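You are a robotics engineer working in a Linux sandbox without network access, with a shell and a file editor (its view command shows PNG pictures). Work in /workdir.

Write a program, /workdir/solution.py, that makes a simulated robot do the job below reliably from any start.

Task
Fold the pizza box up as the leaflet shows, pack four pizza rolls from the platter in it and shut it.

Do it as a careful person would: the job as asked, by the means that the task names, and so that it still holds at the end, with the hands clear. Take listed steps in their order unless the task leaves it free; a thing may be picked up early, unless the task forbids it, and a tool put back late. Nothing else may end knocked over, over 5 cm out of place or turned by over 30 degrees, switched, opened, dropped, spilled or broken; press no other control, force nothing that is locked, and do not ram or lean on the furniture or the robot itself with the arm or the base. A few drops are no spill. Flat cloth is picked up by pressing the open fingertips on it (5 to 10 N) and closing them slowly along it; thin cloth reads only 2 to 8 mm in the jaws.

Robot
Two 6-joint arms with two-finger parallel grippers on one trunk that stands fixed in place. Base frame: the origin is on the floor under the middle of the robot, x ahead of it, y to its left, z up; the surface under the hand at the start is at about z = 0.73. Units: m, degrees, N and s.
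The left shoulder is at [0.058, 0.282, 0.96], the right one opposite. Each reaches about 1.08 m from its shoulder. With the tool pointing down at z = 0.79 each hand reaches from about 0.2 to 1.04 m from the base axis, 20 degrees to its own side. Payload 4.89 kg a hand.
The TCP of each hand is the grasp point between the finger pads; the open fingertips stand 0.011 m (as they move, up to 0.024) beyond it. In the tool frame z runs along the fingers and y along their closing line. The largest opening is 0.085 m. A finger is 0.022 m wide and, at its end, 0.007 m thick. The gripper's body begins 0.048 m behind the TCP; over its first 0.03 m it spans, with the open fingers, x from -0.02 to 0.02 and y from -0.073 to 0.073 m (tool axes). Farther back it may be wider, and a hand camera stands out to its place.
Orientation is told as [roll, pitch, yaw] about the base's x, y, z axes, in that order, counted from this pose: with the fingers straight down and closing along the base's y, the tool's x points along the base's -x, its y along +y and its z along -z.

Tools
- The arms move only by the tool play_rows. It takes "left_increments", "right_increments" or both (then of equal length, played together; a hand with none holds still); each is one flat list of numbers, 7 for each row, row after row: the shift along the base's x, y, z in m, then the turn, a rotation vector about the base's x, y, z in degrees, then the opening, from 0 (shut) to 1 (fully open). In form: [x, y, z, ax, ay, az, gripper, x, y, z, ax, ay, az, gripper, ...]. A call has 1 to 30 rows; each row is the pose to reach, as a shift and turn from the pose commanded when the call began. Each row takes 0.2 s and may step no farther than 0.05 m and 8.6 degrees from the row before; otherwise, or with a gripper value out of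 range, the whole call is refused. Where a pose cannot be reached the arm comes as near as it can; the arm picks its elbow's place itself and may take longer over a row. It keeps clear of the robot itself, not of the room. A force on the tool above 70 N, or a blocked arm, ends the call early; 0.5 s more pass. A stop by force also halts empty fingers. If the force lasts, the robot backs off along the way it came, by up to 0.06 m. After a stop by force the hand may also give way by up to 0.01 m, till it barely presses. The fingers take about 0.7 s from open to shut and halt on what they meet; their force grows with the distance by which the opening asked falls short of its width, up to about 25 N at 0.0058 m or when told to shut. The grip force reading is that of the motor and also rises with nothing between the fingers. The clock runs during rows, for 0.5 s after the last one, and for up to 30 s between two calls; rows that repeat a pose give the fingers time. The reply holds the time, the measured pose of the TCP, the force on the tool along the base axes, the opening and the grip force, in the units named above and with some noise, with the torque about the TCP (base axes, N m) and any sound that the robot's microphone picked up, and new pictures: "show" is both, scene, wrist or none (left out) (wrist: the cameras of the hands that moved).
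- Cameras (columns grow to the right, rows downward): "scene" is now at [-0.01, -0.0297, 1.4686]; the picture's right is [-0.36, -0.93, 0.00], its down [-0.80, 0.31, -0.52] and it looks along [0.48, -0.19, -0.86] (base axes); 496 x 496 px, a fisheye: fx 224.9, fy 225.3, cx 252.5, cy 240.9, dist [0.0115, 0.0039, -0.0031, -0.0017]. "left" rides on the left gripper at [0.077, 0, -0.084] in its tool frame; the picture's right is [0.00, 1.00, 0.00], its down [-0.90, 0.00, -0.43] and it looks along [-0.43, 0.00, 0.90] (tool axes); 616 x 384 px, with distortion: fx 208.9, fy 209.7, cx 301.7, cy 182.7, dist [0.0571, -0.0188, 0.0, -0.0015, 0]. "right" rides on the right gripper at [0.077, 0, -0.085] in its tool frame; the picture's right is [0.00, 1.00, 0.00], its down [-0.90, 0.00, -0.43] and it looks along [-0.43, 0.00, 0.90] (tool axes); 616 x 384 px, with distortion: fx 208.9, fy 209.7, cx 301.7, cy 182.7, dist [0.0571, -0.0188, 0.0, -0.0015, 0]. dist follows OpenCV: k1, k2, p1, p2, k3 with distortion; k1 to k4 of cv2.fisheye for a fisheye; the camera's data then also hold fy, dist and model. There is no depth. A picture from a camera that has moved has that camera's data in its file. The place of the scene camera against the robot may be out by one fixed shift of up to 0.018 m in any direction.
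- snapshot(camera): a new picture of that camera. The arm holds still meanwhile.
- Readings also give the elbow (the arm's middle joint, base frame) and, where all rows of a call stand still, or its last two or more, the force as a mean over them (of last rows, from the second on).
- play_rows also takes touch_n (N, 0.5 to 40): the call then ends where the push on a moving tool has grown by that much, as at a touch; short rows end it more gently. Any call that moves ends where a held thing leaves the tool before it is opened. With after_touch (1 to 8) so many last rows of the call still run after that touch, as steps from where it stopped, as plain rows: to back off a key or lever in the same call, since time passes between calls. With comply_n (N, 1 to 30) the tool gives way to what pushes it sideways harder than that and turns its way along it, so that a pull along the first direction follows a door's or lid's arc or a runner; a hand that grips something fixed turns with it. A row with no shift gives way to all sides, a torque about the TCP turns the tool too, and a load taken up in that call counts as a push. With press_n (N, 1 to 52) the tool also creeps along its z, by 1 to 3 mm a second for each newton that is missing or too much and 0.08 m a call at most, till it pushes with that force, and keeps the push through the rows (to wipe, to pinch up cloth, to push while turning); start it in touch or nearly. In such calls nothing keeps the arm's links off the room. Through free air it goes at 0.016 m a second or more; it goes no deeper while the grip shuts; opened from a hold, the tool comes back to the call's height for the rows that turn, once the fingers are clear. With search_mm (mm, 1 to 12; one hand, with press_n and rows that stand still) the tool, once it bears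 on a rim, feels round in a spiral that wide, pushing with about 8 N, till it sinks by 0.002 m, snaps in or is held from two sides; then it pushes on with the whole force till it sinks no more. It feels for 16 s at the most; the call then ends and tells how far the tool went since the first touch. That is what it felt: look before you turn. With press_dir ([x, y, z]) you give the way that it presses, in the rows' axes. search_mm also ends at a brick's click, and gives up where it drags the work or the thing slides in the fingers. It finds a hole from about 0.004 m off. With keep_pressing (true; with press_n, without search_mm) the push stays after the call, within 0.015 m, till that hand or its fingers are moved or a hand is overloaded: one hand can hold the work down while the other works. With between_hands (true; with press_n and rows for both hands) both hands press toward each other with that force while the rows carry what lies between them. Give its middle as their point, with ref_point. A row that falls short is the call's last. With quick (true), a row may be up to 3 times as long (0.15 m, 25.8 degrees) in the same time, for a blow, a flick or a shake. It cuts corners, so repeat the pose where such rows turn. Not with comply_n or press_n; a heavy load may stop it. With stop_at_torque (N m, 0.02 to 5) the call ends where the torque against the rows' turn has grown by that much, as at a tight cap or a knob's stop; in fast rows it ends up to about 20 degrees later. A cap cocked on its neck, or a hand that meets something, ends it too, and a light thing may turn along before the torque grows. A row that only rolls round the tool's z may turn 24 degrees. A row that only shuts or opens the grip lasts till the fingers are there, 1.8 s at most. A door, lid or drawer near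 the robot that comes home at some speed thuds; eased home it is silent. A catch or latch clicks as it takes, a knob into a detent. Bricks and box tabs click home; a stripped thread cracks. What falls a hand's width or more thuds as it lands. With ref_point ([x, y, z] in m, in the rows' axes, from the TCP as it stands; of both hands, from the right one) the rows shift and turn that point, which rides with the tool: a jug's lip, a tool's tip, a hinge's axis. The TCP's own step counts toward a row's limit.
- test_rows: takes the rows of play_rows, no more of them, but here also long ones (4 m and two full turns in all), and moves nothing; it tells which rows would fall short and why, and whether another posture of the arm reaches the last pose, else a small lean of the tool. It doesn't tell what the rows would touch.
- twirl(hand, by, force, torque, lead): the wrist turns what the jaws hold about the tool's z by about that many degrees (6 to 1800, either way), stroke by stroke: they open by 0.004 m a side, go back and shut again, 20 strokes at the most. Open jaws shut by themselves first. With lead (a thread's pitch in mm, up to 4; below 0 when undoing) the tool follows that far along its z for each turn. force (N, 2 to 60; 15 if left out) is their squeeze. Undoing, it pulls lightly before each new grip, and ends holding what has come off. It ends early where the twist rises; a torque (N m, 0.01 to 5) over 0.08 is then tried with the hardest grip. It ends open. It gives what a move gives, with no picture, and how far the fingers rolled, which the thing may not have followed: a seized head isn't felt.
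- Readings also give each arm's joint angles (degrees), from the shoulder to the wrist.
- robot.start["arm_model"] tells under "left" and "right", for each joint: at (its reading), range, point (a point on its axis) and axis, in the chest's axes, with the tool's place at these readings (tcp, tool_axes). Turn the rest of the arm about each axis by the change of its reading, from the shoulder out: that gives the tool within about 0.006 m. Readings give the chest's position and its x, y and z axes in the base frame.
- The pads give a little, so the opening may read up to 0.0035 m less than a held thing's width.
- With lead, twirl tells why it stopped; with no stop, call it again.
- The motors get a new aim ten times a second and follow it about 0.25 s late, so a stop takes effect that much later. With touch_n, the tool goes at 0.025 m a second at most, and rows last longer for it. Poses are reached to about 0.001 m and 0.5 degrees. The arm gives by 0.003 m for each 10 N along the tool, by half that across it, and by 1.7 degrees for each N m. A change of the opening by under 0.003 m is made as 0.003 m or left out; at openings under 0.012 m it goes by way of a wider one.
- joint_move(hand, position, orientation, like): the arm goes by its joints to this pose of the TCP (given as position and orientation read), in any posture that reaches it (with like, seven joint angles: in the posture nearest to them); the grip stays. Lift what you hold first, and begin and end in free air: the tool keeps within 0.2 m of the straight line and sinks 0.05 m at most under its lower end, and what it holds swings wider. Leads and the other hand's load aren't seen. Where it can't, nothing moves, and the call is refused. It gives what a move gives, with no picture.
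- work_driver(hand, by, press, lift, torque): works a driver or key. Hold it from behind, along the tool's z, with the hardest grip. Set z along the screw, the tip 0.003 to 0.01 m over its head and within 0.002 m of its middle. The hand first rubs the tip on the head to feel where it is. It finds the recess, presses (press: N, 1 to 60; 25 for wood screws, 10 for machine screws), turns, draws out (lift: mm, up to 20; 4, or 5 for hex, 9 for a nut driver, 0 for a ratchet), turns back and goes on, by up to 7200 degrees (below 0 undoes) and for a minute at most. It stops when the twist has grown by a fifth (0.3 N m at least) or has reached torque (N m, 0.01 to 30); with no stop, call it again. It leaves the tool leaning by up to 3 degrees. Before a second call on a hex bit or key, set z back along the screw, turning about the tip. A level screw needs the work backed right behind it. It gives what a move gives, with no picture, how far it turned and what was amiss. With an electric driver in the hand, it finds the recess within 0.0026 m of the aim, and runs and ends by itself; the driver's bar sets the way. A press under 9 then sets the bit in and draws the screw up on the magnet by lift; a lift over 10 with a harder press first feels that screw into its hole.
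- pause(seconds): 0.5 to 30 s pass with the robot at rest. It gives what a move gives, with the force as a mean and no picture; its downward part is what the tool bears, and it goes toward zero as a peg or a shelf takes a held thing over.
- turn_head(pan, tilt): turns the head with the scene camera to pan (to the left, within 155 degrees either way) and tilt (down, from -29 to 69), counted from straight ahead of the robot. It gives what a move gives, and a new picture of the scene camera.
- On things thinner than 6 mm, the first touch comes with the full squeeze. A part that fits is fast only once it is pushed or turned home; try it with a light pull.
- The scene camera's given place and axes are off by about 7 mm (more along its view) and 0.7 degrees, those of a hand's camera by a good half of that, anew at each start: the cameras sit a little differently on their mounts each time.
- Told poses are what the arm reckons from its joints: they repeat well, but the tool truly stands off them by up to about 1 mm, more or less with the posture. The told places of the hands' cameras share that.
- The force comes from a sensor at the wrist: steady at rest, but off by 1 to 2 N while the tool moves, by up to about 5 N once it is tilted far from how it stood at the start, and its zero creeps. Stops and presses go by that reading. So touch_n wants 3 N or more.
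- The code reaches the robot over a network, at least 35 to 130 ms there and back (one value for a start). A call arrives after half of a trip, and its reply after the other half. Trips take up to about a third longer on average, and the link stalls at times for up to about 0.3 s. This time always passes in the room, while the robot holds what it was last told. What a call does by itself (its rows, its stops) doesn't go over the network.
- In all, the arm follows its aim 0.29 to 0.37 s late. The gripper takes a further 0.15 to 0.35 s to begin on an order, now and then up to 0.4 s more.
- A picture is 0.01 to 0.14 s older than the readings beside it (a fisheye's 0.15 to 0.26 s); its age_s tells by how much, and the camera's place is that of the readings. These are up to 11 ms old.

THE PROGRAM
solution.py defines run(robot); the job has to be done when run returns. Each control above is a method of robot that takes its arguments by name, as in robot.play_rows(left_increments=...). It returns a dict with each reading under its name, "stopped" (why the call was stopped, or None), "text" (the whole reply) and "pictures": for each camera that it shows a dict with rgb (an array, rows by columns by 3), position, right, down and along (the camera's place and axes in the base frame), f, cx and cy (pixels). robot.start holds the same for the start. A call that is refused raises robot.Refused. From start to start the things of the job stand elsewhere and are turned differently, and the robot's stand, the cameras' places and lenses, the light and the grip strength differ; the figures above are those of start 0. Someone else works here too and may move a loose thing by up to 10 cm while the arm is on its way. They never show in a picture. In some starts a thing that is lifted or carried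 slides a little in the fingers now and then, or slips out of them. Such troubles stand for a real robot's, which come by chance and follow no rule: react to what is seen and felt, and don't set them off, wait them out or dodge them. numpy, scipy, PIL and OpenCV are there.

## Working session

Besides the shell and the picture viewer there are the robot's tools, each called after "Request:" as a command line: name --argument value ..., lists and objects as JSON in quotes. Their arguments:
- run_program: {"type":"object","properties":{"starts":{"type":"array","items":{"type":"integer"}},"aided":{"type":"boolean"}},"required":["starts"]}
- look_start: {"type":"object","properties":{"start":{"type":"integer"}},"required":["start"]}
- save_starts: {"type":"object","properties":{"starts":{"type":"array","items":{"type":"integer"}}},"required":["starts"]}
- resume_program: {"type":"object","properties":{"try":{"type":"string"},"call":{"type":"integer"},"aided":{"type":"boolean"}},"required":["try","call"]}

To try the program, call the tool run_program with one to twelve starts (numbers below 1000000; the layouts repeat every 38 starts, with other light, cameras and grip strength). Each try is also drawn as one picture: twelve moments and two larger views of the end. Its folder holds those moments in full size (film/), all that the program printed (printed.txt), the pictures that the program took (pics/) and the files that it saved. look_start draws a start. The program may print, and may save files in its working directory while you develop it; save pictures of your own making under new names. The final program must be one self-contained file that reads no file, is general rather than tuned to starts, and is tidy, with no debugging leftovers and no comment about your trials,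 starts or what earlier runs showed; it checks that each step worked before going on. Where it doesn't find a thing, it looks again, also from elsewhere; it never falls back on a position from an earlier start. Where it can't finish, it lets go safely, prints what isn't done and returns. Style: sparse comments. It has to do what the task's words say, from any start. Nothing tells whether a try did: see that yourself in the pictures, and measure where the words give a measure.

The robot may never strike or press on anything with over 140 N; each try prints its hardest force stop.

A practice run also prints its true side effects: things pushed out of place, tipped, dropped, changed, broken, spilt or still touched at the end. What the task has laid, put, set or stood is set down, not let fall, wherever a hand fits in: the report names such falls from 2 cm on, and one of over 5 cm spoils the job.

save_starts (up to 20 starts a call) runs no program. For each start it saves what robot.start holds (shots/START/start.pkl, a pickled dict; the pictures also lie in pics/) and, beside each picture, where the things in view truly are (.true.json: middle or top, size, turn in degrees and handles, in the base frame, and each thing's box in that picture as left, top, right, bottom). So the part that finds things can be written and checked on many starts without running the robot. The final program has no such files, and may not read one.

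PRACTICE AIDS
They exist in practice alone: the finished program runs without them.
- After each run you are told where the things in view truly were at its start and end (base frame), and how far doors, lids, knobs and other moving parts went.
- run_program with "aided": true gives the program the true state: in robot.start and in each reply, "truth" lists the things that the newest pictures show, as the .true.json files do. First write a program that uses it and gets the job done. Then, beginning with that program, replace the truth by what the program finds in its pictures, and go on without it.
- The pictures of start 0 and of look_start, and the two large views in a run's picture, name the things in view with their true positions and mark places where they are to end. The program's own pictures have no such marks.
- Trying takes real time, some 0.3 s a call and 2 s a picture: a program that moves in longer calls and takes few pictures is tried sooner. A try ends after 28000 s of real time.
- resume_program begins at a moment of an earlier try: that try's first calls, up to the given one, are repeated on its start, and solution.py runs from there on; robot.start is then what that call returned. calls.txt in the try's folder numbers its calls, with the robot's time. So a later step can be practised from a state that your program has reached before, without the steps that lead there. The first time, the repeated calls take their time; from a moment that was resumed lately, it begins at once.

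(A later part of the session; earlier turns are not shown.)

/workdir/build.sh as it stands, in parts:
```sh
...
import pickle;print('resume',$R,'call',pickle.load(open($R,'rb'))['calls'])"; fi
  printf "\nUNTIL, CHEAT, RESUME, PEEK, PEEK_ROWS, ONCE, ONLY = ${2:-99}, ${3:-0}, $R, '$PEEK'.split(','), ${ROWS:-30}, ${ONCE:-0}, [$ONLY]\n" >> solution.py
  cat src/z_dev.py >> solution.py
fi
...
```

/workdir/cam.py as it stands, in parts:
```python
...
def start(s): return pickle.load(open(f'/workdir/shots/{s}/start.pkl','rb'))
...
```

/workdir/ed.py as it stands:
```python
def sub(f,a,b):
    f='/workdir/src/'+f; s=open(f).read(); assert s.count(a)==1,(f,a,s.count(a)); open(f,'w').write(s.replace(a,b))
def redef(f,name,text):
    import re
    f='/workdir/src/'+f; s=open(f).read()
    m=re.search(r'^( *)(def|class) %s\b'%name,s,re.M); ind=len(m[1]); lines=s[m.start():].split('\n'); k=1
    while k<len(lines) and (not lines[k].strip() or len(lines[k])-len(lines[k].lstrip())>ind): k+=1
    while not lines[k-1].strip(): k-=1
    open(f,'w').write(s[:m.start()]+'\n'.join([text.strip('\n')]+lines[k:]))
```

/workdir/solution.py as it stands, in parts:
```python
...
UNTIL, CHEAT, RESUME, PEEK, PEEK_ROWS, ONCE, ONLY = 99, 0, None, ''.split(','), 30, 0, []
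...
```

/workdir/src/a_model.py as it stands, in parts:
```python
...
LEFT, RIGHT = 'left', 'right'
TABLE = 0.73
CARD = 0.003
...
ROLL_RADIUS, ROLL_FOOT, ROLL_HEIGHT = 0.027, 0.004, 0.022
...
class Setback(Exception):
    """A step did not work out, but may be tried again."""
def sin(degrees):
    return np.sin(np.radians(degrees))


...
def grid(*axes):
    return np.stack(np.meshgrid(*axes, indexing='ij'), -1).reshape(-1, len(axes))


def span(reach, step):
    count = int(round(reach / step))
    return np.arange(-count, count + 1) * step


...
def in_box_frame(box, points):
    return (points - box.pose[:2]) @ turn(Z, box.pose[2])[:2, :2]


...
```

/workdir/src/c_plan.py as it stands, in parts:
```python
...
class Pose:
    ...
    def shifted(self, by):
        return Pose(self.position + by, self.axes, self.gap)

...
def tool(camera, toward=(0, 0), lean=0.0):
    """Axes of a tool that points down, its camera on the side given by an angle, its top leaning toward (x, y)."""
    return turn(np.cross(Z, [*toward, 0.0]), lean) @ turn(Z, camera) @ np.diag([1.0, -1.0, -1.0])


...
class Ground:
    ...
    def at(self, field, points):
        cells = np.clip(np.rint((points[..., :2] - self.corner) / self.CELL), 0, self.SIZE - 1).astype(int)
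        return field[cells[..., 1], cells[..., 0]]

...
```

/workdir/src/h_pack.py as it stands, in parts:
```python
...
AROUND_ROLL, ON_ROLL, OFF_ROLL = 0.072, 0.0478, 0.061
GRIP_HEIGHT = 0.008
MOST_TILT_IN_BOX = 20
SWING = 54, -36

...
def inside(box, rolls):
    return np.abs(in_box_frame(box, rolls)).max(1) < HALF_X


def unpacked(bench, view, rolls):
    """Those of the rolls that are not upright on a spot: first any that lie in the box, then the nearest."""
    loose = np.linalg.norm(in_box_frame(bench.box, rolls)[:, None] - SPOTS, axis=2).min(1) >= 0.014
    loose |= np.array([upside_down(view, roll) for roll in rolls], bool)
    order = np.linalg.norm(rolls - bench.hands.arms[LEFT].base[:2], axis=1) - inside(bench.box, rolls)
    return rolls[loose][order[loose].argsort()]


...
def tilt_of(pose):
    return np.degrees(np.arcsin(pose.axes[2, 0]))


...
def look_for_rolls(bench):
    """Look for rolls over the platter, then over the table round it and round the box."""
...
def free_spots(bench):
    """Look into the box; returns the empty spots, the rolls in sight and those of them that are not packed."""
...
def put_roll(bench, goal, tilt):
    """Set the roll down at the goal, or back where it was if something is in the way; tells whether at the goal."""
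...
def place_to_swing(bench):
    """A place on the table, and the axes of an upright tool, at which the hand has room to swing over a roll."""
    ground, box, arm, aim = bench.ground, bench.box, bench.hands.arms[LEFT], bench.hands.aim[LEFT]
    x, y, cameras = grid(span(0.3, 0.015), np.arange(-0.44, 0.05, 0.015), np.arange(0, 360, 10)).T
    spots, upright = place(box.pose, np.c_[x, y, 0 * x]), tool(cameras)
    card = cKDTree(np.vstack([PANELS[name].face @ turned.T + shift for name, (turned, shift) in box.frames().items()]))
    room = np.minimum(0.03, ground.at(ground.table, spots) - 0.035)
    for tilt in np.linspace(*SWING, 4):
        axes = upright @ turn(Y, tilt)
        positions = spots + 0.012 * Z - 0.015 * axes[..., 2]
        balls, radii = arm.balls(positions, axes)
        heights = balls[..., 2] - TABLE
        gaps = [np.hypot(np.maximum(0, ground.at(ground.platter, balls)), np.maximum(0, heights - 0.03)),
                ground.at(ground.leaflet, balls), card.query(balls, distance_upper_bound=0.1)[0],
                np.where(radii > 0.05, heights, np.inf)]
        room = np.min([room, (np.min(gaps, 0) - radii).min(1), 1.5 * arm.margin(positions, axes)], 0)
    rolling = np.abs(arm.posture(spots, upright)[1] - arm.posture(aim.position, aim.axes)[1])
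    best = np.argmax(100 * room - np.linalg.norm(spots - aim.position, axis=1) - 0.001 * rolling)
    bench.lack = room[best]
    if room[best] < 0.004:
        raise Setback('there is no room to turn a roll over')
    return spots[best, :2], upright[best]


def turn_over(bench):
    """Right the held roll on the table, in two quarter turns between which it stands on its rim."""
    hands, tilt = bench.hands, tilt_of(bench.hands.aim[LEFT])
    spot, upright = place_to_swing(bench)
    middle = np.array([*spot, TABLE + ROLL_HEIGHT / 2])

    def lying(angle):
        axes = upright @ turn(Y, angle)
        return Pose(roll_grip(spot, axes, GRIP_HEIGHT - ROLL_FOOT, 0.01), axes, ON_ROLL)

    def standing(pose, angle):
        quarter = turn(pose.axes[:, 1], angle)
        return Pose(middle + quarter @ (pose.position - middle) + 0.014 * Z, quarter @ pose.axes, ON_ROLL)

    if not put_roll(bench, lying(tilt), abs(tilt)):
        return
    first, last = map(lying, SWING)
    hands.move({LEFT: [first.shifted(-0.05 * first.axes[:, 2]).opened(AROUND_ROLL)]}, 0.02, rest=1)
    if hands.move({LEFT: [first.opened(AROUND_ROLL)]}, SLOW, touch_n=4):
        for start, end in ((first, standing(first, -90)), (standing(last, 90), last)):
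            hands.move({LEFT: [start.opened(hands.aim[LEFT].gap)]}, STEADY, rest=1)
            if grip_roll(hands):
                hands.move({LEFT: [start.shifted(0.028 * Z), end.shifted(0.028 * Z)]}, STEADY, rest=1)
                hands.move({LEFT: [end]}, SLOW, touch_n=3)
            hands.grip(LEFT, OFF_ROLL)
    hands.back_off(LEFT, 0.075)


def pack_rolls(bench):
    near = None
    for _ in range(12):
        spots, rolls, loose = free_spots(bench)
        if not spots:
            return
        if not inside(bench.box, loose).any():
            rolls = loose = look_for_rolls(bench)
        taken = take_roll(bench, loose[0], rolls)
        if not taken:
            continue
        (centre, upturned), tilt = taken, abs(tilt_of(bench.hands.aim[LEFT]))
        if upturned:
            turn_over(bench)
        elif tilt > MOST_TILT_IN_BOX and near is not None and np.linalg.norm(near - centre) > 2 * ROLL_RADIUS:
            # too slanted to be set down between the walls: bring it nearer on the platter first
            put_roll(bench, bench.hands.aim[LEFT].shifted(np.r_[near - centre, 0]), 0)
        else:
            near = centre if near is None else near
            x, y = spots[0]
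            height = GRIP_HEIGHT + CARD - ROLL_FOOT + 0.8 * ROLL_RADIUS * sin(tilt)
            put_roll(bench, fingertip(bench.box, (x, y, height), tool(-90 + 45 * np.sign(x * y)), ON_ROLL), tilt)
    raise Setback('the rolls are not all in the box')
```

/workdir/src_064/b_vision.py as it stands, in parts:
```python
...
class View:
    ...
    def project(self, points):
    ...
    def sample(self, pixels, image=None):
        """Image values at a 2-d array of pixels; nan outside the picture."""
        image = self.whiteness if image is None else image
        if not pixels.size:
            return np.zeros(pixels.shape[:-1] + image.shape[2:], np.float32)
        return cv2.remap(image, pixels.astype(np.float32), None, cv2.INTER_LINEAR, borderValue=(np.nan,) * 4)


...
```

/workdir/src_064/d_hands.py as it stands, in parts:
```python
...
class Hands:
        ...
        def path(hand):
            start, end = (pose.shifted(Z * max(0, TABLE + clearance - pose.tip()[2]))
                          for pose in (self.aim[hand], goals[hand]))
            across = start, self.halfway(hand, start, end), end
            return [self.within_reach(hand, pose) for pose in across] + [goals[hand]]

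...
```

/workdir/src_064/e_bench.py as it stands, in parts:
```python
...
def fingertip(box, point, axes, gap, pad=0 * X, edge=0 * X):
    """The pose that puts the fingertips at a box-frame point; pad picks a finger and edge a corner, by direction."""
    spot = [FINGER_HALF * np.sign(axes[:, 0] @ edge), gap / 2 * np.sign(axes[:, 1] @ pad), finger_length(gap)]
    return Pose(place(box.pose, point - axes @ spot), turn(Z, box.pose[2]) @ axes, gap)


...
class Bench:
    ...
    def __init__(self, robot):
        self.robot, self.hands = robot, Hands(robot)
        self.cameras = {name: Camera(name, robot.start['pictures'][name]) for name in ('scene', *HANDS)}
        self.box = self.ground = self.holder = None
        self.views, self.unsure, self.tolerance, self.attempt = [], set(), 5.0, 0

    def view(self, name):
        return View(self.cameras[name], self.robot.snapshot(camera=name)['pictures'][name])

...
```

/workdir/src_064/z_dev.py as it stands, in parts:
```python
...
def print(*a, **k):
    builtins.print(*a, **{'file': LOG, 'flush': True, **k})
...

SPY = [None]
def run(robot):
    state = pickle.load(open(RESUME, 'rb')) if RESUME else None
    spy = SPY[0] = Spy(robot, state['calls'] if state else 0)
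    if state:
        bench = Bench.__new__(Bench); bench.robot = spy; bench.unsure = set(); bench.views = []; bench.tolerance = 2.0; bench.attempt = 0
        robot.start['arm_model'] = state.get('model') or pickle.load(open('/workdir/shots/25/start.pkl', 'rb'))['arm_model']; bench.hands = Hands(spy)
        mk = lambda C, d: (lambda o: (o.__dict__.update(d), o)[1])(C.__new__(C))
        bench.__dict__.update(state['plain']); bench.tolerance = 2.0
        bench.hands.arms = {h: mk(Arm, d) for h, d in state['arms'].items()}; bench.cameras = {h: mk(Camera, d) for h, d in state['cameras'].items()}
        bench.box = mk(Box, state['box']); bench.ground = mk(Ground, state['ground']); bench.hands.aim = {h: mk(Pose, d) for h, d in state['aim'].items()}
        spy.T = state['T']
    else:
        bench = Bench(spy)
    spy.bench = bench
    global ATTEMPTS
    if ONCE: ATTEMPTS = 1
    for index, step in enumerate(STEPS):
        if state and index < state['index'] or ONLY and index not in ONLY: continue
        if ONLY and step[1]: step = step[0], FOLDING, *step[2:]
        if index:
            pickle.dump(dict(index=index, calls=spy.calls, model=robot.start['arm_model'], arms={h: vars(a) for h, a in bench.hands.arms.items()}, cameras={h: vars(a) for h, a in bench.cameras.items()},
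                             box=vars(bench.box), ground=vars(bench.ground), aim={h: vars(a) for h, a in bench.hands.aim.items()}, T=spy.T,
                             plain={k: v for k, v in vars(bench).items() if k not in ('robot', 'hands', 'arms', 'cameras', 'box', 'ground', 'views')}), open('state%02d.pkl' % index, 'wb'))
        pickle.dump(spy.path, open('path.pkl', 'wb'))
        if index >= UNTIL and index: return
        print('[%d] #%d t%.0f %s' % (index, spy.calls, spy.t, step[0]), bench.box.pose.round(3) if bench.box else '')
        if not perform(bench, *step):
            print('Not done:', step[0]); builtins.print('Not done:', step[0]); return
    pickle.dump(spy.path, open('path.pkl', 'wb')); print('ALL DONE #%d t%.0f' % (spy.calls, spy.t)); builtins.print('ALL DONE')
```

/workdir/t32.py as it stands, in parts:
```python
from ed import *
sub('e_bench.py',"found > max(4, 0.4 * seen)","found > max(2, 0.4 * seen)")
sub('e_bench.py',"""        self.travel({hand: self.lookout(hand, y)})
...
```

```bash
cd /workdir && export OMP_NUM_THREADS=1 && sed -i 's/np.arange(-0.44, 0.05, 0.015)/np.arange(-0.44, 0.2, 0.015)/' src/h_pack.py && python3 t37.py; sed -i 's/SWING = 54, -36/SWING = 50, -40/' src/h_pack.py; python3 t37.py
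```

```text
40.00000000000001
0 30 | 1 30 | 2 25 | 3 26 | 4 30 | 5 30 | 6 29 | 7 30 | 8 16 | 9 30 | 10 30 | 11 NO ROOM 0 | 12 30 | 13 27 | 14 30 | 15 30 | 16 25 | 17 18 | 18 30 | 19 30 | 20 30 | 21 11 | 22 30 | 23 NO ROOM -1 | 24 30 | 25 15 | 26 30 | 27 30 | 28 30 | 29 19 | 30 30 | 31 21 | 32 30 | 33 30 | 34 30 | 35 30 | 36 30 | 37 30 | [0, 1, 2, 3, 4, 5, 6, 7, 8, 9, 10, 11, 12, 13, 14, 15, 16, 17, 18, 19, 20, 21, 22, 23, 24, 25, 26, 27, 28, 29, 30, 31, 32, 33, 34, 35, 36, 37] 0.24200195
1.8485877513885498
40.00000000000001
0 30 | 1 30 | 2 21 | 3 25 | 4 30 | 5 30 | 6 30 | 7 30 | 8 16 | 9 30 | 10 30 | 11 NO ROOM 0 | 12 30 | 13 26 | 14 30 | 15 30 | 16 24 | 17 18 | 18 30 | 19 30 | 20 30 | 21 11 | 22 30 | 23 NO ROOM 2 | 24 30 | 25 12 | 26 30 | 27 30 | 28 30 | 29 16 | 30 30 | 31 21 | 32 30 | 33 30 | 34 30 | 35 30 | 36 30 | 37 29 | [0, 1, 2, 3, 4, 5, 6, 7, 8, 9, 10, 11, 12, 13, 14, 15, 16, 17, 18, 19, 20, 21, 22, 23, 24, 25, 26, 27, 28, 29, 30, 31, 32, 33, 34, 35, 36, 37] 0.24200195
2.0907576084136963
```

View /workdir/tmp/a.png

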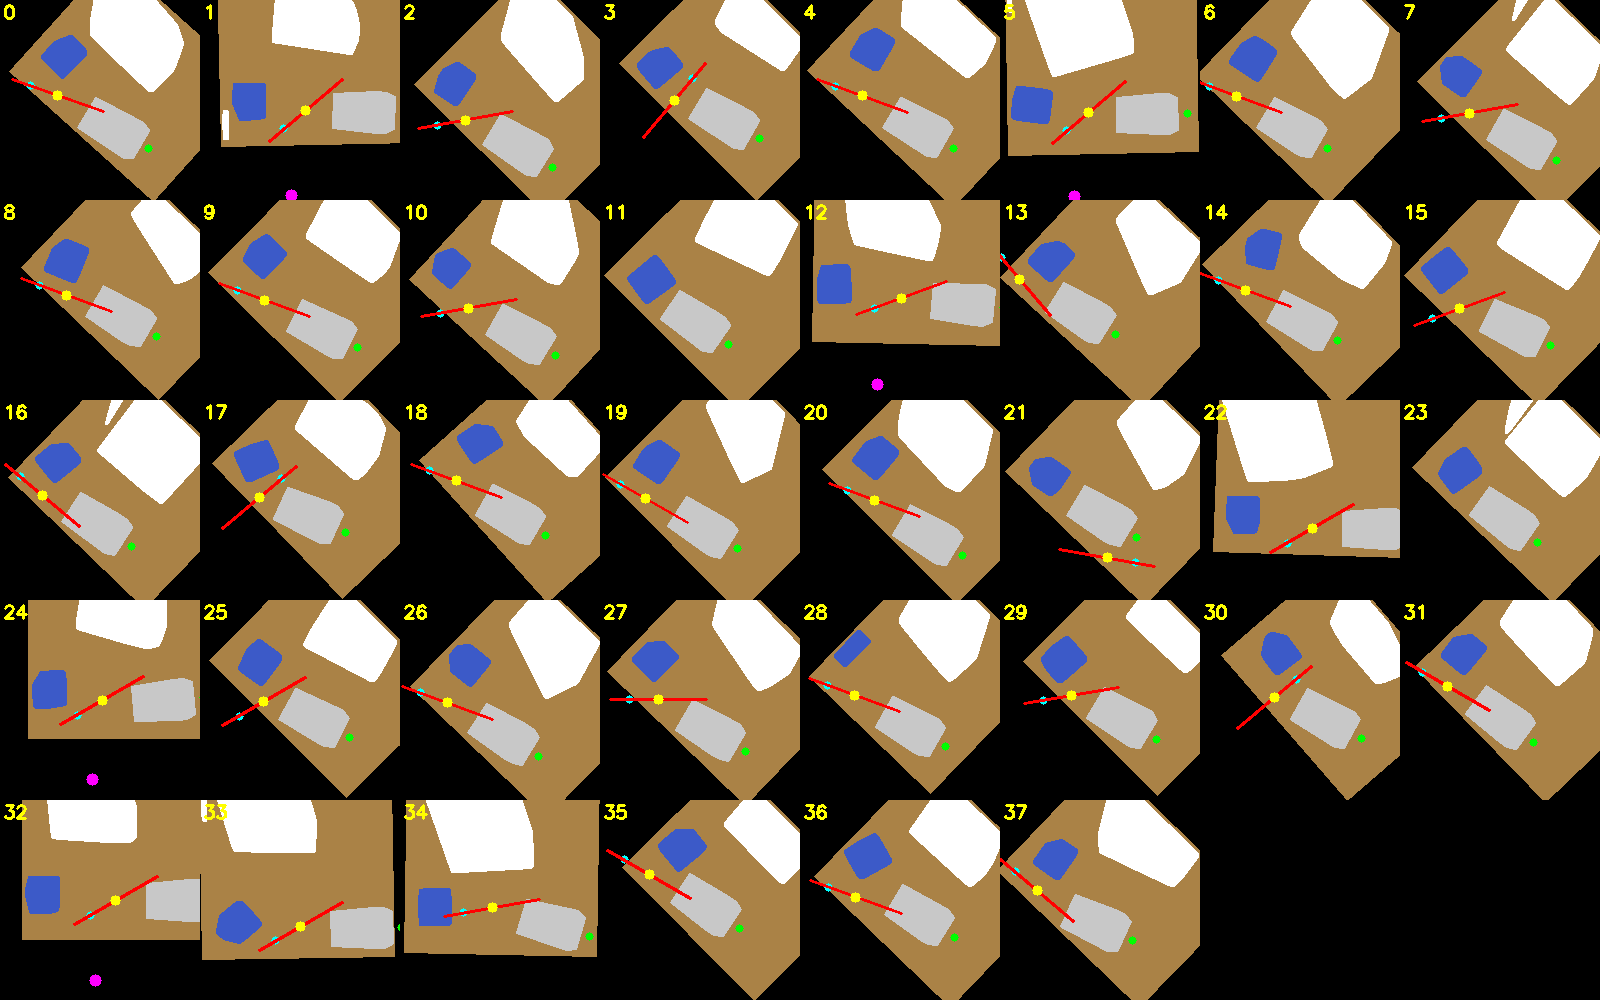

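```bash
cd /workdir && export OMP_NUM_THREADS=1 && cat > tmp/e.py <<'E'
import sys; sys.path.insert(0,'/workdir')
from ed import *
f='h_pack.py'
sub(f,'SWING = 50, -40','SWING = 54, -36')
sub(f,'np.arange(-0.44, 0.2, 0.015)','np.arange(-0.44, 0, 0.015)')
sub(f,'''    bench.lack = room[best]
    if room[best] < 0.004:
        raise Setback('there is no room to turn a roll over')
    return spots[best, :2], upright[best]
''','''    return (spots[best, :2], upright[best]) if room[best] > 0.008 else None
''')
sub(f,'''def turn_over(bench):
''','''def turn_over(bench, spot, upright):
''')
sub(f,"    spot, upright = place_to_swing(bench)\n","")
sub(f,"loose |= np.array([upside_down(view, roll) for roll in rolls], bool)","loose |= np.array([bench.turns_left > 0 and upside_down(view, roll) for roll in rolls], bool)")
sub('e_bench.py',"        self.views, self.unsure, self.tolerance, self.attempt = [], set(), 5.0, 0\n","        self.views, self.unsure, self.tolerance = [], set(), 5.0\n        self.attempt, self.turns_left = 0, 4\n")
redef(f,'pack_rolls','''
def pack_rolls(bench):
    near = None
    for _ in range(14):
        spots, rolls, loose = free_spots(bench)
        if not spots:
            return
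        if not inside(bench.box, loose).any():
            rolls = loose = look_for_rolls(bench)
        taken = take_roll(bench, loose[0], rolls)
        if not taken:
            continue
        (centre, upturned), tilt = taken, abs(tilt_of(bench.hands.aim[LEFT]))
        if upturned:
            room = bench.turns_left and place_to_swing(bench)
            bench.turns_left = bench.turns_left - 1 if room else 0
            print('a roll lies upside down and', 'is being turned over' if room else 'cannot be turned over')
            if room:
                turn_over(bench, *room)
                continue
        if tilt > MOST_TILT_IN_BOX and near is not None and np.linalg.norm(near - centre) > 2 * ROLL_RADIUS:
            # too slanted to be set down between the walls: bring it nearer on the platter first
            put_roll(bench, bench.hands.aim[LEFT].shifted(np.r_[near - centre, 0]), 0)
            continue
        if near is None and not inside(bench.box, centre[None]).any():
            near = centre
        x, y = spots[0]
        height = GRIP_HEIGHT + CARD - ROLL_FOOT + 0.8 * ROLL_RADIUS * sin(tilt)
        put_roll(bench, fingertip(bench.box, (x, y, height), tool(-90 + 45 * np.sign(x * y)), ON_ROLL), tilt)
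    raise Setback('the rolls are not all in the box')
''')
sub('z_dev.py',"bench.tolerance = 2.0; bench.attempt = 0\n","bench.tolerance = 2.0; bench.attempt = 0; bench.turns_left = 4\n")
sub('z_dev.py',"SPY = [None]\n",'''_take_roll, TAKEN = take_roll, []
def take_roll(bench, centre, rolls):
    got = _take_roll(bench, centre, rolls)
    if got and FLIP:
        TAKEN.append(got[1]); print('  take', len(TAKEN), 'upturned', got[1], 'tilt %.0f' % tilt_of(bench.hands.aim[LEFT]))
        mode = FLIP if FLIP < 3 else 1 + int(bench.hands.robot.start['left_position'][0] * 1e4) % 2
        if len(TAKEN) == 1: return got[0], True
        if mode == 2 and got[1] and sum(TAKEN) == 1: print('  packing it upside down'); return got[0], False
    return got


_upside_down = upside_down
def upside_down(view, centre):
    cells = grid(span(1, 0.07), span(1, 0.07)); cells = cells[np.linalg.norm(cells, axis=1) < 1]
    face = np.insert(centre + 0.014 * cells, 2, TABLE + ROLL_FOOT + ROLL_HEIGHT - 0.003, 1)
    red, green, _ = view.sample(view.project(face)[None], view.rgb)[0].T + 0.05 * view.level
    hue, shading = np.log(green / red), np.polynomial.polynomial.polyvander2d(*cells.T, (3, 3))
    v = np.median(np.abs(hue - shading @ (np.linalg.pinv(shading) @ hue)))
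    if v < .026: print('  pattern #%d %.4f' % (SPY[0].calls, v), traceback.extract_stack()[-3].name, (in_box_frame(SPY[0].bench.box, centre) * 1000).round())
    return _upside_down(view, centre)


SPY = [None]
''')
s=open('/workdir/build.sh').read().replace('ONCE, ONLY =','ONCE, FLIP, ONLY =').replace('${ONCE:-0}, [','${ONCE:-0}, ${FLIP:-0}, [');open('/workdir/build.sh','w').write(s)
E
python3 tmp/e.py; S=279 FLIP=2 PEEK=turn_over ROWS=30 ./build.sh dev 15 0 066 14
```

```text
resume /workdir/runs/066_start279/state14.pkl call 274
2036 solution.py
```

Request:
resume_program --try "066_start279" --call 274 --aided true

```text
start 279: the program ran to its end; ended at 862 s after 173 calls; force stops 0; side effects: none; picture: runs/067_start279/film.png
truly, at the start (base frame, m): pizza box middle [0.632, -0.299, 0.731], turned 123.0 degrees; pizza roll middle [0.827, -0.013, 0.745], turned 118.0 degrees; pizza box inside top [0.631, -0.3, 0.733], turned 123.0 degrees; pizza roll middle [0.896, -0.074, 0.745], turned -102.0 degrees; pizza roll middle [0.951, -0.011, 0.745], turned -172.0 degrees; pizza roll middle [0.883, 0.05, 0.745], turned 48.0 degrees; pizza box back wall middle [0.534, -0.363, 0.731], turned to -0.0 degrees (shut 90.0, open 0.0); pizza box right back ear middle [0.473, -0.269, 0.731], turned to 0.0 degrees (shut 90.0, open 0.0); pizza box lid middle [0.44, -0.424, 0.731], turned to 0.0 degrees (shut 90.0, open 0.0); pizza box right lid wing middle [0.382, -0.34, 0.731], turned to 0.0 degrees (shut 90.0, open 0.0); pizza box right side middle [0.571, -0.205, 0.731], turned to 0.0 degrees (shut 90.0, open 0.0); pizza box left back ear middle [0.595, -0.457, 0.731], turned to 0.0 degrees (shut 90.0, open 0.0); pizza box left lid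 wing middle [0.493, -0.511, 0.731], turned to 0.0 degrees (shut 90.0, open 0.0); pizza box left side middle [0.693, -0.393, 0.731], turned to 0.0 degrees (shut 90.0, open 0.0); pizza box lid flap middle [0.35, -0.483, 0.731], turned to 0.0 degrees (shut 90.0, open 0.0); pizza box front wall middle [0.731, -0.236, 0.731], turned to -0.0 degrees (shut 90.0, open 0.0)
truly, at the end (base frame, m): pizza box middle [0.649, -0.11, 0.731], turned 148.0 degrees; pizza roll middle [0.636, -0.066, 0.744], turned -179.0 degrees; pizza box inside top [0.648, -0.112, 0.733], turned 148.0 degrees; pizza roll middle [0.656, -0.157, 0.744], turned -68.0 degrees; pizza roll middle [0.602, -0.121, 0.744], turned -160.0 degrees; pizza roll middle [0.694, -0.1, 0.744], turned 160.0 degrees; pizza box lid flap middle [0.544, -0.277, 0.925], turned to 92.8 degrees (shut 90.0, open 0.0); pizza box wall top middle [0.696, -0.035, 0.783], turned to 81.4 degrees (shut 90.0, open 0.0); pizza box right side middle [0.575, -0.065, 0.757], turned to 89.9 degrees (shut 90.0, open 0.0); pizza box left side middle [0.722, -0.156, 0.757], turned to 90.0 degrees (shut 90.0, open 0.0); pizza box right back ear middle [0.552, -0.155, 0.757], turned to 88.3 degrees (shut 90.0, open 0.0); pizza box left back ear middle [0.651, -0.217, 0.757], turned to 87.8 degrees (shut 90.0, open 0.0); pizza box inner wall middle [0.694, -0.038, 0.758], turned to 97.7 degrees (shut 90.0, open 0.0); pizza box lid middle [0.557, -0.257, 0.841], turned to 18.5 degrees (shut 90.0, open 0.0); pizza box front wall middle [0.697, -0.032, 0.757], turned to 89.5 degrees (shut 90.0, open 0.0); pizza box back wall middle [0.59, -0.204, 0.749], turned to 41.7 degrees (shut 90.0, open 0.0)
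truly, parts that move: pizza box back wall turns from 90 (shut) to 0 (open) degrees: -0 at the start, -0 to 90.4 on the way, 41.7 at the end; pizza box right back ear turns from 90 (shut) to 0 (open) degrees: 0 at the start, -31.4 to 151.7 on the way, 88.3 at the end; pizza box lid turns from 90 (shut) to 0 (open) degrees: 0 at the start, -1.2 to 40.5 on the way, 18.5 at the end; pizza box right lid wing turns from 90 (shut) to 0 (open) degrees: 0 at the start, 0 to 110 on the way, 62.8 at the end; pizza box right side turns from 90 (shut) to 0 (open) degrees: 0 at the start, 0 to 147.6 on the way, 89.9 at the end; pizza box left back ear turns from 90 (shut) to 0 (open) degrees: 0 at the start, -37.5 to 150.5 on the way, 87.8 at the end; pizza box left lid wing turns from 90 (shut) to 0 (open) degrees: 0 at the start, 0 to 114.8 on the way, 65.7 at the end; pizza box left side turns from 90 (shut) to 0 (open) degrees: 0 at the start, 0 to 149.1 on the way, 90 at the end
```

```bash
cd /workdir && cut -c1-150 runs/067_start279/log.txt | grep -v "free_spots [0-9]"; grep -A17 -m1 "turn_over" runs/067_start279/moves.txt | sed -E 's/ R\([^)]*\) F\([^)]*\) g[0-9.]+//' | cut -c1-130; ls runs/067_start279/pics | grep left.png | tr '\n' ' '
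```

```text
[14] #274 t559 pack the rolls [  0.648  -0.108 148.447]
  #277 t561 free_spots
  #279 t565 look_for_rolls (-100 -175)e1 (-189 -161)e2 (-204 -243)e1 (-112 -257)e3
  pattern #279 0.0245 look_for_rolls [-189. -161.]
  #281 t568 take_roll (-100 -175)e1 (-189 -161)e2 (-204 -243)e1 (-112 -257)e3
  take 1 upturned False tilt 0
a roll lies upside down and is being turned over
  #314 t633 free_spots
  #316 t637 look_for_rolls (-189 -161)e2 (-204 -243)e1 (-111 -258)e3
  #318 t639 take_roll (-205 -244)e2 (-112 -257)e3 (-190 -163)e4
  take 2 upturned False tilt -0
  #332 t664 free_spots (-28 34)e5
  #334 t668 look_for_rolls (-203 -243)e1 (-189 -161)e2 (-30 33)e5
  pattern #334 0.0218 look_for_rolls [-189. -161.]
  #336 t670 take_roll (-189 -161)e2 (-203 -243)e1
  take 3 upturned False tilt -14
  #350 t693 free_spots (34 33)e3 (-28 34)e5
  #352 t697 look_for_rolls (-203 -243)e1 (-28 34)e5
  #354 t699 take_roll (-204 -246)e3
  take 4 upturned False tilt -20
  #368 t724 free_spots (34 33)e3 (-34 -33)e2 (-28 34)e5
  #370 t728 look_for_rolls (-29 36)e3 (-32 -23)e8
  #372 t731 look_for_rolls (-33 -33)e2 (34 33)e3 (-29 36)e3
  #374 t733 look_for_rolls (-33 -31)e1 (34 34)e2 (-28 36)e4 (20 -274)e5
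  pattern #374 0.0048 look_for_rolls [  20. -274.]
  #376 t736 take_roll (17 -274)e2
  pattern #376 0.0059 take_roll [  17. -274.]
  pattern #382 0.0059 take_roll [  17. -274.]
  take 5 upturned True tilt 0
  packing it upside down
   #385 put_roll.carry_roll stopped in row 5 (left hand): the force on the tool changed by as much as was asked; the c
  #390 t760 free_spots (35 -30)e2 (34 33)e3 (-34 -33)e2 (-28 34)e5
  pattern #390 0.0063 free_spots [ 35. -30.]
  #392 t763 take_roll (36 -32)e4 (34 33)e3 (-34 -33)e2 (-30 33)e5
  pattern #392 0.0054 take_roll [ 36. -32.]
  pattern #398 0.0054 take_roll [ 36. -32.]
  take 6 upturned True tilt 0
a roll lies upside down and is being turned over
   #401 put_roll.carry_roll stopped in row 5 (left hand): the force on the tool changed by as much as was asked; the c
   #412 pack_rolls.turn_over stopped in row 5 (left hand): the force on the tool changed by as much as was asked; the c
   #420 pack_rolls.turn_over stopped in row 5 (left hand): the force on the tool changed by as much as was asked; the c
  #425 t825 free_spots (34 33)e3 (-34 -33)e2 (-28 34)e5
  #427 t829 look_for_rolls (-29 36)e3 (-32 -23)e8
  #429 t832 look_for_rolls (-33 -33)e2 (34 33)e3 (-29 36)e3
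  #431 t834 look_for_rolls (-33 -31)e1 (34 34)e2 (-28 36)e4 (34 -244)e5
  #433 t837 take_roll (31 -246)e2 (-34 -22)e8
  take 7 upturned False tilt 0
   #442 put_roll.carry_roll stopped in row 5 (left hand): the force on the tool changed by as much as was asked; the c
  #447 t862 free_spots (35 -30)e2 (34 33)e3 (-34 -33)e2 (-28 34)e5
#293 t592 pack_rolls.turn_over L(10.0 -312.7 47.0) F(-0.6 -0.9 1.4) g72.5 f0.0 box(-1 2 0)
#294 t595 pack_rolls.turn_over L(15.3 -272.1 17.7) F(-1.7 -0.7 1.7) g72.5 f0.1 box(-1 2 0)
#295 t596 pack_rolls.turn_over L(15.3 -272.2 17.7) F(-1.5 -0.7 1.8) g72.5 f0.0 box(-1 2 0)
#296 t597 turn_over.grip_roll L(16.0 -267.6 14.8) F(-1.3 -1.1 3.5) g48.5 f2.5 box(-1 2 0)
#297 t598 grip_roll.wait L(16.0 -267.6 14.8) F(-1.9 -1.2 3.9) g48.5 f2.9
#298 t600 grip_roll.wait L(16.0 -267.6 14.8) F(-1.6 -1.1 3.9) g48.5 f2.7
#299 t601 grip_roll.wait L(16.0 -267.6 14.8) F(-1.7 -1.0 3.8) g48.5 f2.5
#300 t605 pack_rolls.turn_over L(15.3 -272.3 45.6) F(0.7 0.1 -0.8) g48.5 f2.1 box(-1 2 0)
#301 t606 pack_rolls.turn_over L(15.4 -272.3 18.9) F(0.2 0.6 1.1) g48.5 f2.7 box(-1 2 0)
#302 t609 turn_over.grip L(15.7 -270.8 19.9) F(-0.1 0.3 -0.6) g61.2 f0.0 box(-1 2 0)
#303 t612 pack_rolls.turn_over L(14.6 -277.4 21.7) F(-1.3 -1.1 1.6) g61.2 f0.1 box(-1 2 0)
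#304 t614 turn_over.grip_roll L(14.9 -275.4 20.5) F(-1.6 -1.2 2.0) g48.5 f2.2 box(-1 2 0)
#305 t615 grip_roll.wait L(14.9 -275.4 20.5) F(-1.4 -1.1 2.0) g48.5 f3.0
#306 t616 grip_roll.wait L(14.9 -275.4 20.5) F(-1.6 -1.1 2.1) g48.5 f1.7
#307 t618 grip_roll.wait L(14.9 -275.4 20.5) F(-1.5 -1.3 1.9) g48.5 f2.1
#308 t622 pack_rolls.turn_over L(15.1 -280.4 39.4) F(0.0 0.5 -0.9) g48.5 f2.0 box(-1 2 0)
#309 t623 pack_rolls.turn_over L(14.5 -280.7 12.2) F(-0.6 0.7 -1.3) g48.5 f1.1 box(-1 2 0)
#310 t625 turn_over.grip L(14.7 -279.2 14.3) F(-0.4 0.7 -1.1) g61.2 f0.1 box(-1 2 0)
321_left.png 324_left.png 326_left.png 333_left.png 335_left.png 336_left.png 337_left.png 338_left.png 339_left.png 340_left.png 341_left.png 342_left.png 346_left.png 347_left.png 348_left.png 349_left.png 350_left.png 355_left.png 356_left.png 357_left.png 358_left.png 360_left.png 363_left.png 365_left.png 379_left.png 382_left.png 384_left.png 398_left.png 401_left.png 403_left.png 417_left.png 420_left.png 422_left.png 424_left.png 426_left.png 440_left.png 443_left.png 450_left.png 451_left.png 452_left.png 453_left.png 454_left.png 455_left.png 456_left.png 457_left.png 458_left.png 462_left.png 463_left.png 465_left.png 466_left.png 467_left.png 471_left.png 472_left.png 473_left.png 474_left.png 476_left.png 479_left.png 481_left.png 483_left.png 485_left.png 499_left.png 
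```

```bash
cd /workdir && python3 - <<'E'
from PIL import Image
import numpy as np
d='runs/067_start279/pics/'
fs=[335,338,339,341,347,348,349,355,357,424,440,499]
ims=[np.array(Image.open(d+'%d_left.png'%f).convert('RGB'))[::-1,::-1][30:,130:490] for f in fs]
Image.fromarray(np.vstack([np.hstack(ims[i:i+4]) for i in range(0,12,4)])).save('tmp/b.png')
E
grep -E "^#(40[0-9]|41[0-9]|42[01]) " runs/067_start279/moves.txt | grep -v wait | sed -E 's/ R\([^)]*\) F\([^)]*\) g[0-9.]+//' | cut -c1-110
```

```text
#400 t778 put_roll.carry_roll L(30.2 -244.9 29.0) F(0.4 -0.3 0.7) g48.7 f2.3 box(-1 2 0)
#401 t780 put_roll.carry_roll L(30.2 -244.5 4.9) F(0.8 -0.8 1.0) g48.7 f1.8 box(-1 2 0) stopped in row 5 (left
#402 t782 put_roll.grip L(30.2 -244.5 7.7) F(0.9 -0.9 0.9) g61.7 f0.2 box(-1 2 0)
#403 t784 put_roll.back_off L(30.0 -244.7 82.3) F(0.2 -0.5 0.4) g61.7 f0.0 box(-1 2 0)
#404 t786 pack_rolls.turn_over L(47.4 -212.5 46.6) F(0.3 1.5 -1.5) g72.5 f0.1 box(-1 2 0)
#405 t789 pack_rolls.turn_over L(28.6 -248.9 16.5) F(0.0 1.7 -1.5) g72.5 f0.0 box(-1 2 0)
#406 t790 pack_rolls.turn_over L(28.4 -248.7 16.7) F(-0.1 1.7 -1.4) g72.5 f0.1 box(-1 2 0)
#407 t792 turn_over.grip_roll L(26.2 -252.6 13.9) F(-0.2 2.0 0.0) g48.5 f2.7 box(-1 2 0)
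#411 t799 pack_rolls.turn_over L(29.1 -247.6 45.0) F(-1.1 -0.7 1.3) g48.5 f2.3 box(-1 2 0)
#412 t801 pack_rolls.turn_over L(28.2 -247.6 17.4) F(-0.9 -0.9 2.2) g48.5 f2.4 box(-1 2 0) stopped in row 5 (l
#413 t803 turn_over.grip L(27.4 -249.0 19.5) F(-1.0 -1.1 2.0) g61.2 f0.0 box(-1 2 0)
#414 t807 pack_rolls.turn_over L(31.5 -243.1 21.0) F(0.1 1.7 -1.5) g61.2 f0.1 box(-1 2 0)
#415 t809 turn_over.grip_roll L(30.9 -244.5 20.2) F(0.3 1.4 -1.4) g51.6 f0.0 box(-1 2 0) stopped in row 1 (lef
#419 t817 pack_rolls.turn_over L(32.7 -240.0 39.2) F(-0.8 -1.1 1.5) g48.5 f2.0 box(-1 2 0)
#420 t819 pack_rolls.turn_over L(32.4 -240.0 13.1) F(-0.8 -1.6 1.9) g48.5 f1.5 box(-1 2 0) stopped in row 5 (l
#421 t821 turn_over.grip L(31.6 -241.4 15.3) F(-0.9 -1.5 2.1) g61.2 f0.0 box(-1 2 0)
```

View /workdir/tmp/b.png

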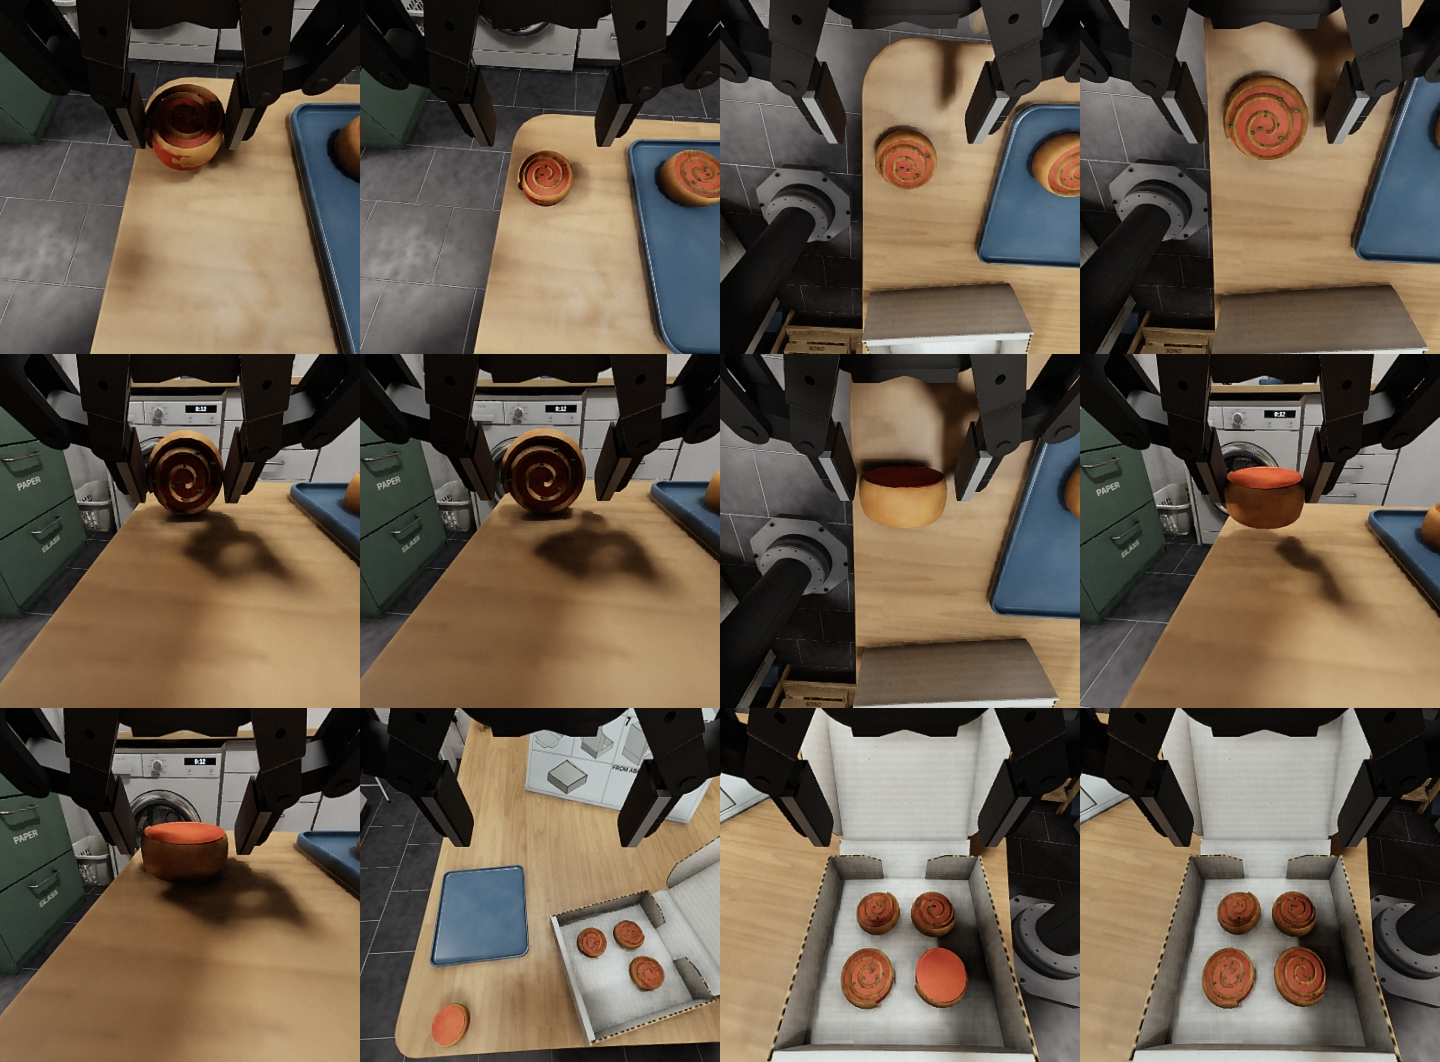

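```bash
cd /workdir && export OMP_NUM_THREADS=1 && cat > tmp/e.py <<'E'
import sys; sys.path.insert(0,'/workdir')
from ed import *
f='h_pack.py'
sub(f,"    room = np.minimum(0.03, ground.at(ground.table, spots) - 0.035)\n","    inland = np.minimum(0.12, ground.at(ground.table, spots))\n    room = np.minimum(0.03, inland - 0.035)\n")
sub(f,"np.argmax(100 * room - np","np.argmax(100 * room + 10 * inland - np")
sub(f,"    near = None\n","    near = turned = None\n")
sub(f,'''            rolls = loose = look_for_rolls(bench)
        taken = take_roll(bench, loose[0], rolls)
''','''            rolls = loose = turned or look_for_rolls(bench)
        taken, turned = take_roll(bench, loose[0], rolls), None
''')
sub(f,'''                turn_over(bench, *room)
''','''                turn_over(bench, *room)
                turned = [room[0]]
''')
sub('z_dev.py',"SPY = [None]\n",'''_grip_roll, EDGE = grip_roll, []
def grip_roll(hands):
    if FLIP == 4 and traceback.extract_stack()[-2].name == 'turn_over':
        EDGE.append(1)
        if len(EDGE) == 2: print('  leaving it on its rim'); return False
    return _grip_roll(hands)


SPY = [None]
''')
sub('z_dev.py',"mode = FLIP if FLIP < 3 else","mode = FLIP if FLIP != 3 else")
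E
python3 tmp/e.py; S=279 FLIP=4 ONCE=1 ./build.sh dev 15 0 066 14
```

```text
resume /workdir/runs/066_start279/state14.pkl call 274
2046 solution.py
```

Request:
resume_program --try "066_start279" --call 274 --aided true

```text
start 279: the program ran to its end; ended at 729 s after 99 calls; force stops 0; side effects: pizza roll was dropped, not set down; pizza roll was let fall 6 cm into its place; picture: runs/068_start279/film.png
truly, at the start (base frame, m): pizza box middle [0.632, -0.299, 0.731], turned 123.0 degrees; pizza roll middle [0.827, -0.013, 0.745], turned 118.0 degrees; pizza box inside top [0.631, -0.3, 0.733], turned 123.0 degrees; pizza roll middle [0.896, -0.074, 0.745], turned -102.0 degrees; pizza roll middle [0.951, -0.011, 0.745], turned -172.0 degrees; pizza roll middle [0.883, 0.05, 0.745], turned 48.0 degrees; pizza box back wall middle [0.534, -0.363, 0.731], turned to -0.0 degrees (shut 90.0, open 0.0); pizza box right back ear middle [0.473, -0.269, 0.731], turned to 0.0 degrees (shut 90.0, open 0.0); pizza box lid middle [0.44, -0.424, 0.731], turned to 0.0 degrees (shut 90.0, open 0.0); pizza box right lid wing middle [0.382, -0.34, 0.731], turned to 0.0 degrees (shut 90.0, open 0.0); pizza box right side middle [0.571, -0.205, 0.731], turned to 0.0 degrees (shut 90.0, open 0.0); pizza box left back ear middle [0.595, -0.457, 0.731], turned to 0.0 degrees (shut 90.0, open 0.0); pizza box left lid wing middle [0.493, -0.511, 0.731], turned to 0.0 degrees (shut 90.0, open 0.0); pizza box left side middle [0.693, -0.393, 0.731], turned to 0.0 degrees (shut 90.0, open 0.0); pizza box lid flap middle [0.35, -0.483, 0.731], turned to 0.0 degrees (shut 90.0, open 0.0); pizza box front wall middle [0.731, -0.236, 0.731], turned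 to -0.0 degrees (shut 90.0, open 0.0)
truly, at the end (base frame, m): pizza box middle [0.649, -0.111, 0.731], turned 148.0 degrees; pizza roll middle [0.781, 0.134, 0.756], turned -40.0 degrees; pizza box inside top [0.648, -0.112, 0.733], turned 148.0 degrees; pizza roll middle [0.658, -0.158, 0.744], turned -12.0 degrees; pizza roll middle [0.602, -0.122, 0.744], turned -161.0 degrees; pizza roll middle [0.692, -0.099, 0.744], turned 159.0 degrees; pizza box lid flap middle [0.544, -0.278, 0.925], turned to 92.8 degrees (shut 90.0, open 0.0); pizza box lid middle [0.557, -0.257, 0.841], turned to 18.5 degrees (shut 90.0, open 0.0); pizza box right lid wing middle [0.487, -0.197, 0.852], turned to 62.8 degrees (shut 90.0, open 0.0); pizza box left lid wing middle [0.641, -0.293, 0.853], turned to 65.7 degrees (shut 90.0, open 0.0); pizza box wall top middle [0.696, -0.036, 0.783], turned to 81.4 degrees (shut 90.0, open 0.0); pizza box back wall middle [0.59, -0.205, 0.749], turned to 41.6 degrees (shut 90.0, open 0.0); pizza box inner wall middle [0.694, -0.039, 0.758], turned to 97.7 degrees (shut 90.0, open 0.0); pizza box right back ear middle [0.552, -0.155, 0.757], turned to 88.3 degrees (shut 90.0, open 0.0); pizza box right side middle [0.575, -0.065, 0.757], turned to 89.9 degrees (shut 90.0, open 0.0); pizza box left back ear middle [0.651, -0.217, 0.757], turned to 87.8 degrees (shut 90.0, open 0.0)
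truly, parts that move: pizza box back wall turns from 90 (shut) to 0 (open) degrees: -0 at the start, -0 to 41.7 on the way, 41.6 at the end; pizza box right back ear turns from 90 (shut) to 0 (open) degrees: 0 at the start, 0 to 88.3 on the way, 88.3 at the end; pizza box lid turns from 90 (shut) to 0 (open) degrees: 0 at the start, 0 to 18.5 on the way, 18.5 at the end; pizza box right lid wing turns from 90 (shut) to 0 (open) degrees: 0 at the start, 0 to 62.8 on the way, 62.8 at the end; pizza box right side turns from 90 (shut) to 0 (open) degrees: 0 at the start, 0 to 89.9 on the way, 89.9 at the end; pizza box left back ear turns from 90 (shut) to 0 (open) degrees: 0 at the start, 0 to 87.9 on the way, 87.8 at the end; pizza box left lid wing turns from 90 (shut) to 0 (open) degrees: 0 at the start, 0 to 65.7 on the way, 65.7 at the end; pizza box left side turns from 90 (shut) to 0 (open) degrees: 0 at the start, 0 to 90 on the way, 90 at the end
Not done: pack the rolls
```

```bash
cd /workdir && cut -c1-130 runs/068_start279/log.txt | grep -v "free_spots [0-9]" | head -60; ls runs/068_start279/pics | grep left.png | tr '\n' ' '
```

```text
[14] #274 t559 pack the rolls [  0.648  -0.108 148.447]
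  #277 t561 free_spots
  #279 t565 look_for_rolls (-100 -175)e1 (-189 -161)e2 (-204 -243)e1 (-112 -257)e3
  pattern #279 0.0251 look_for_rolls [-189. -161.]
  #281 t568 take_roll (-100 -175)e1 (-189 -161)e2 (-204 -243)e1 (-112 -257)e3
  take 1 upturned False tilt 0
a roll lies upside down and is being turned over
  leaving it on its rim
  #308 t622 free_spots
  #310 t625 take_roll (-205 -245)e2 (-113 -259)e1
  #312 t627 take_roll (-113 -259)e1 (-190 -162)e3 (-206 -246)e4 (26 -270)e11
  pattern #312 0.0254 take_roll [  26. -270.]
  take 2 upturned False tilt 0
   #321 put_roll.carry_roll stopped in row 4 (left hand): the force on the tool changed by as much as was asked; the c
  #329 t658 free_spots (-31 35)e4
  #331 t662 look_for_rolls (-189 -161)e2 (-203 -243)e1 (-31 37)e2
  #333 t664 take_roll (-189 -161)e2 (-203 -243)e1
  take 3 upturned False tilt -14
  #347 t688 free_spots (34 33)e4 (-31 35)e4
  #349 t692 look_for_rolls (-203 -243)e1 (-32 37)e2
  #351 t694 take_roll (-205 -244)e2
  take 4 upturned False tilt -20
  #365 t718 free_spots (34 33)e3 (-32 -32)e1 (-31 35)e3
  #367 t722 look_for_rolls (-31 36)e2 (-30 -22)e9
  #369 t724 look_for_rolls (-30 -34)e3 (34 33)e4 (-30 35)e4
  #371 t726 look_for_rolls (-30 -32)e2 (33 33)e3 (-30 36)e3
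  #373 t729 look_for_rolls (34 33)e3 (-29 -32)e2 (-30 36)e4
pack the rolls: no more rolls are found
Not done: pack the rolls
322_left.png 325_left.png 327_left.png 355_left.png 358_left.png 360_left.png 377_left.png 380_left.png 382_left.png 395_left.png 399_left.png 401_left.png 414_left.png 417_left.png 419_left.png 421_left.png 424_left.png 
```

```bash
cd /workdir && grep -E "^#(31[1-9]|32[0-8]) " runs/068_start279/moves.txt | sed -E 's/ R\([^)]*\) F\([^)]*\) g[0-9.]+//' | cut -c1-200; python3 - <<'E'
from PIL import Image
import numpy as np
d='runs/068_start279/pics/'
fs=[358,360,377,419,421,424]
ims=[np.array(Image.open(d+'%d_left.png'%f).convert('RGB'))[::-1,::-1] for f in fs]
Image.fromarray(np.vstack([np.hstack(ims[i:i+3]) for i in range(0,6,3)])).save('tmp/b.png')
E
```

```text
#311 t627 take_roll.travel L(-112.8 -258.4 93.4) F(0.2 -0.2 0.8) g72.0 f0.0
#313 t629 take_roll.take_roll L(-113.8 -258.2 41.2) F(0.1 -0.0 0.7) g72.0 f0.0
#314 t631 take_roll.take_roll L(-113.9 -258.6 14.1) F(-0.3 -0.1 1.1) g72.0 f0.0
#315 t632 grip_roll.grip_roll L(-113.8 -258.5 8.9) F(0.0 0.1 3.0) g48.7 f2.4
#316 t634 grip_roll.wait L(-113.8 -258.5 9.0) F(-0.2 -0.1 3.1) g49.2 f2.6
#317 t635 grip_roll.wait L(-113.8 -258.5 9.0) F(-0.2 -0.1 3.3) g49.2 f3.0
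#318 t636 grip_roll.wait L(-113.8 -258.5 9.0) F(-0.1 0.1 2.9) g49.2 f3.2
#319 t640 put_roll.carry_roll L(-33.3 35.8 71.8) F(-0.3 -0.6 0.9) g48.5 f0.0 stopped in row 15 (left hand): the held thing left the tool; the commanded pose is now the
#320 t643 put_roll.carry_roll L(-32.4 36.2 32.5) F(-0.1 0.2 0.9) g48.5 f0.0
#321 t644 put_roll.carry_roll L(-33.1 36.3 25.0) F(-0.1 0.0 0.7) g48.5 f0.0 stopped in row 4 (left hand): the force on the tool changed by as much as was asked; the c
#322 t648 put_roll.carry_roll L(-113.2 -259.2 45.0) F(-0.2 0.2 0.4) g48.5 f0.1
#323 t649 put_roll.carry_roll L(-113.4 -258.8 33.3) F(-0.4 0.1 1.2) g48.5 f0.0
#324 t651 put_roll.carry_roll L(-113.0 -258.9 8.4) F(0.2 0.7 1.1) g48.5 f0.0
#325 t653 put_roll.grip L(-113.0 -258.8 11.0) F(0.1 0.9 0.8) g61.7 f0.0
#326 t655 put_roll.back_off L(-113.1 -259.0 85.7) F(-0.5 0.0 0.0) g61.7 f0.2
#327 t658 free_spots.travel L(-0.2 18.2 150.0) F(0.3 -0.3 0.7) g85.2 f0.1
```

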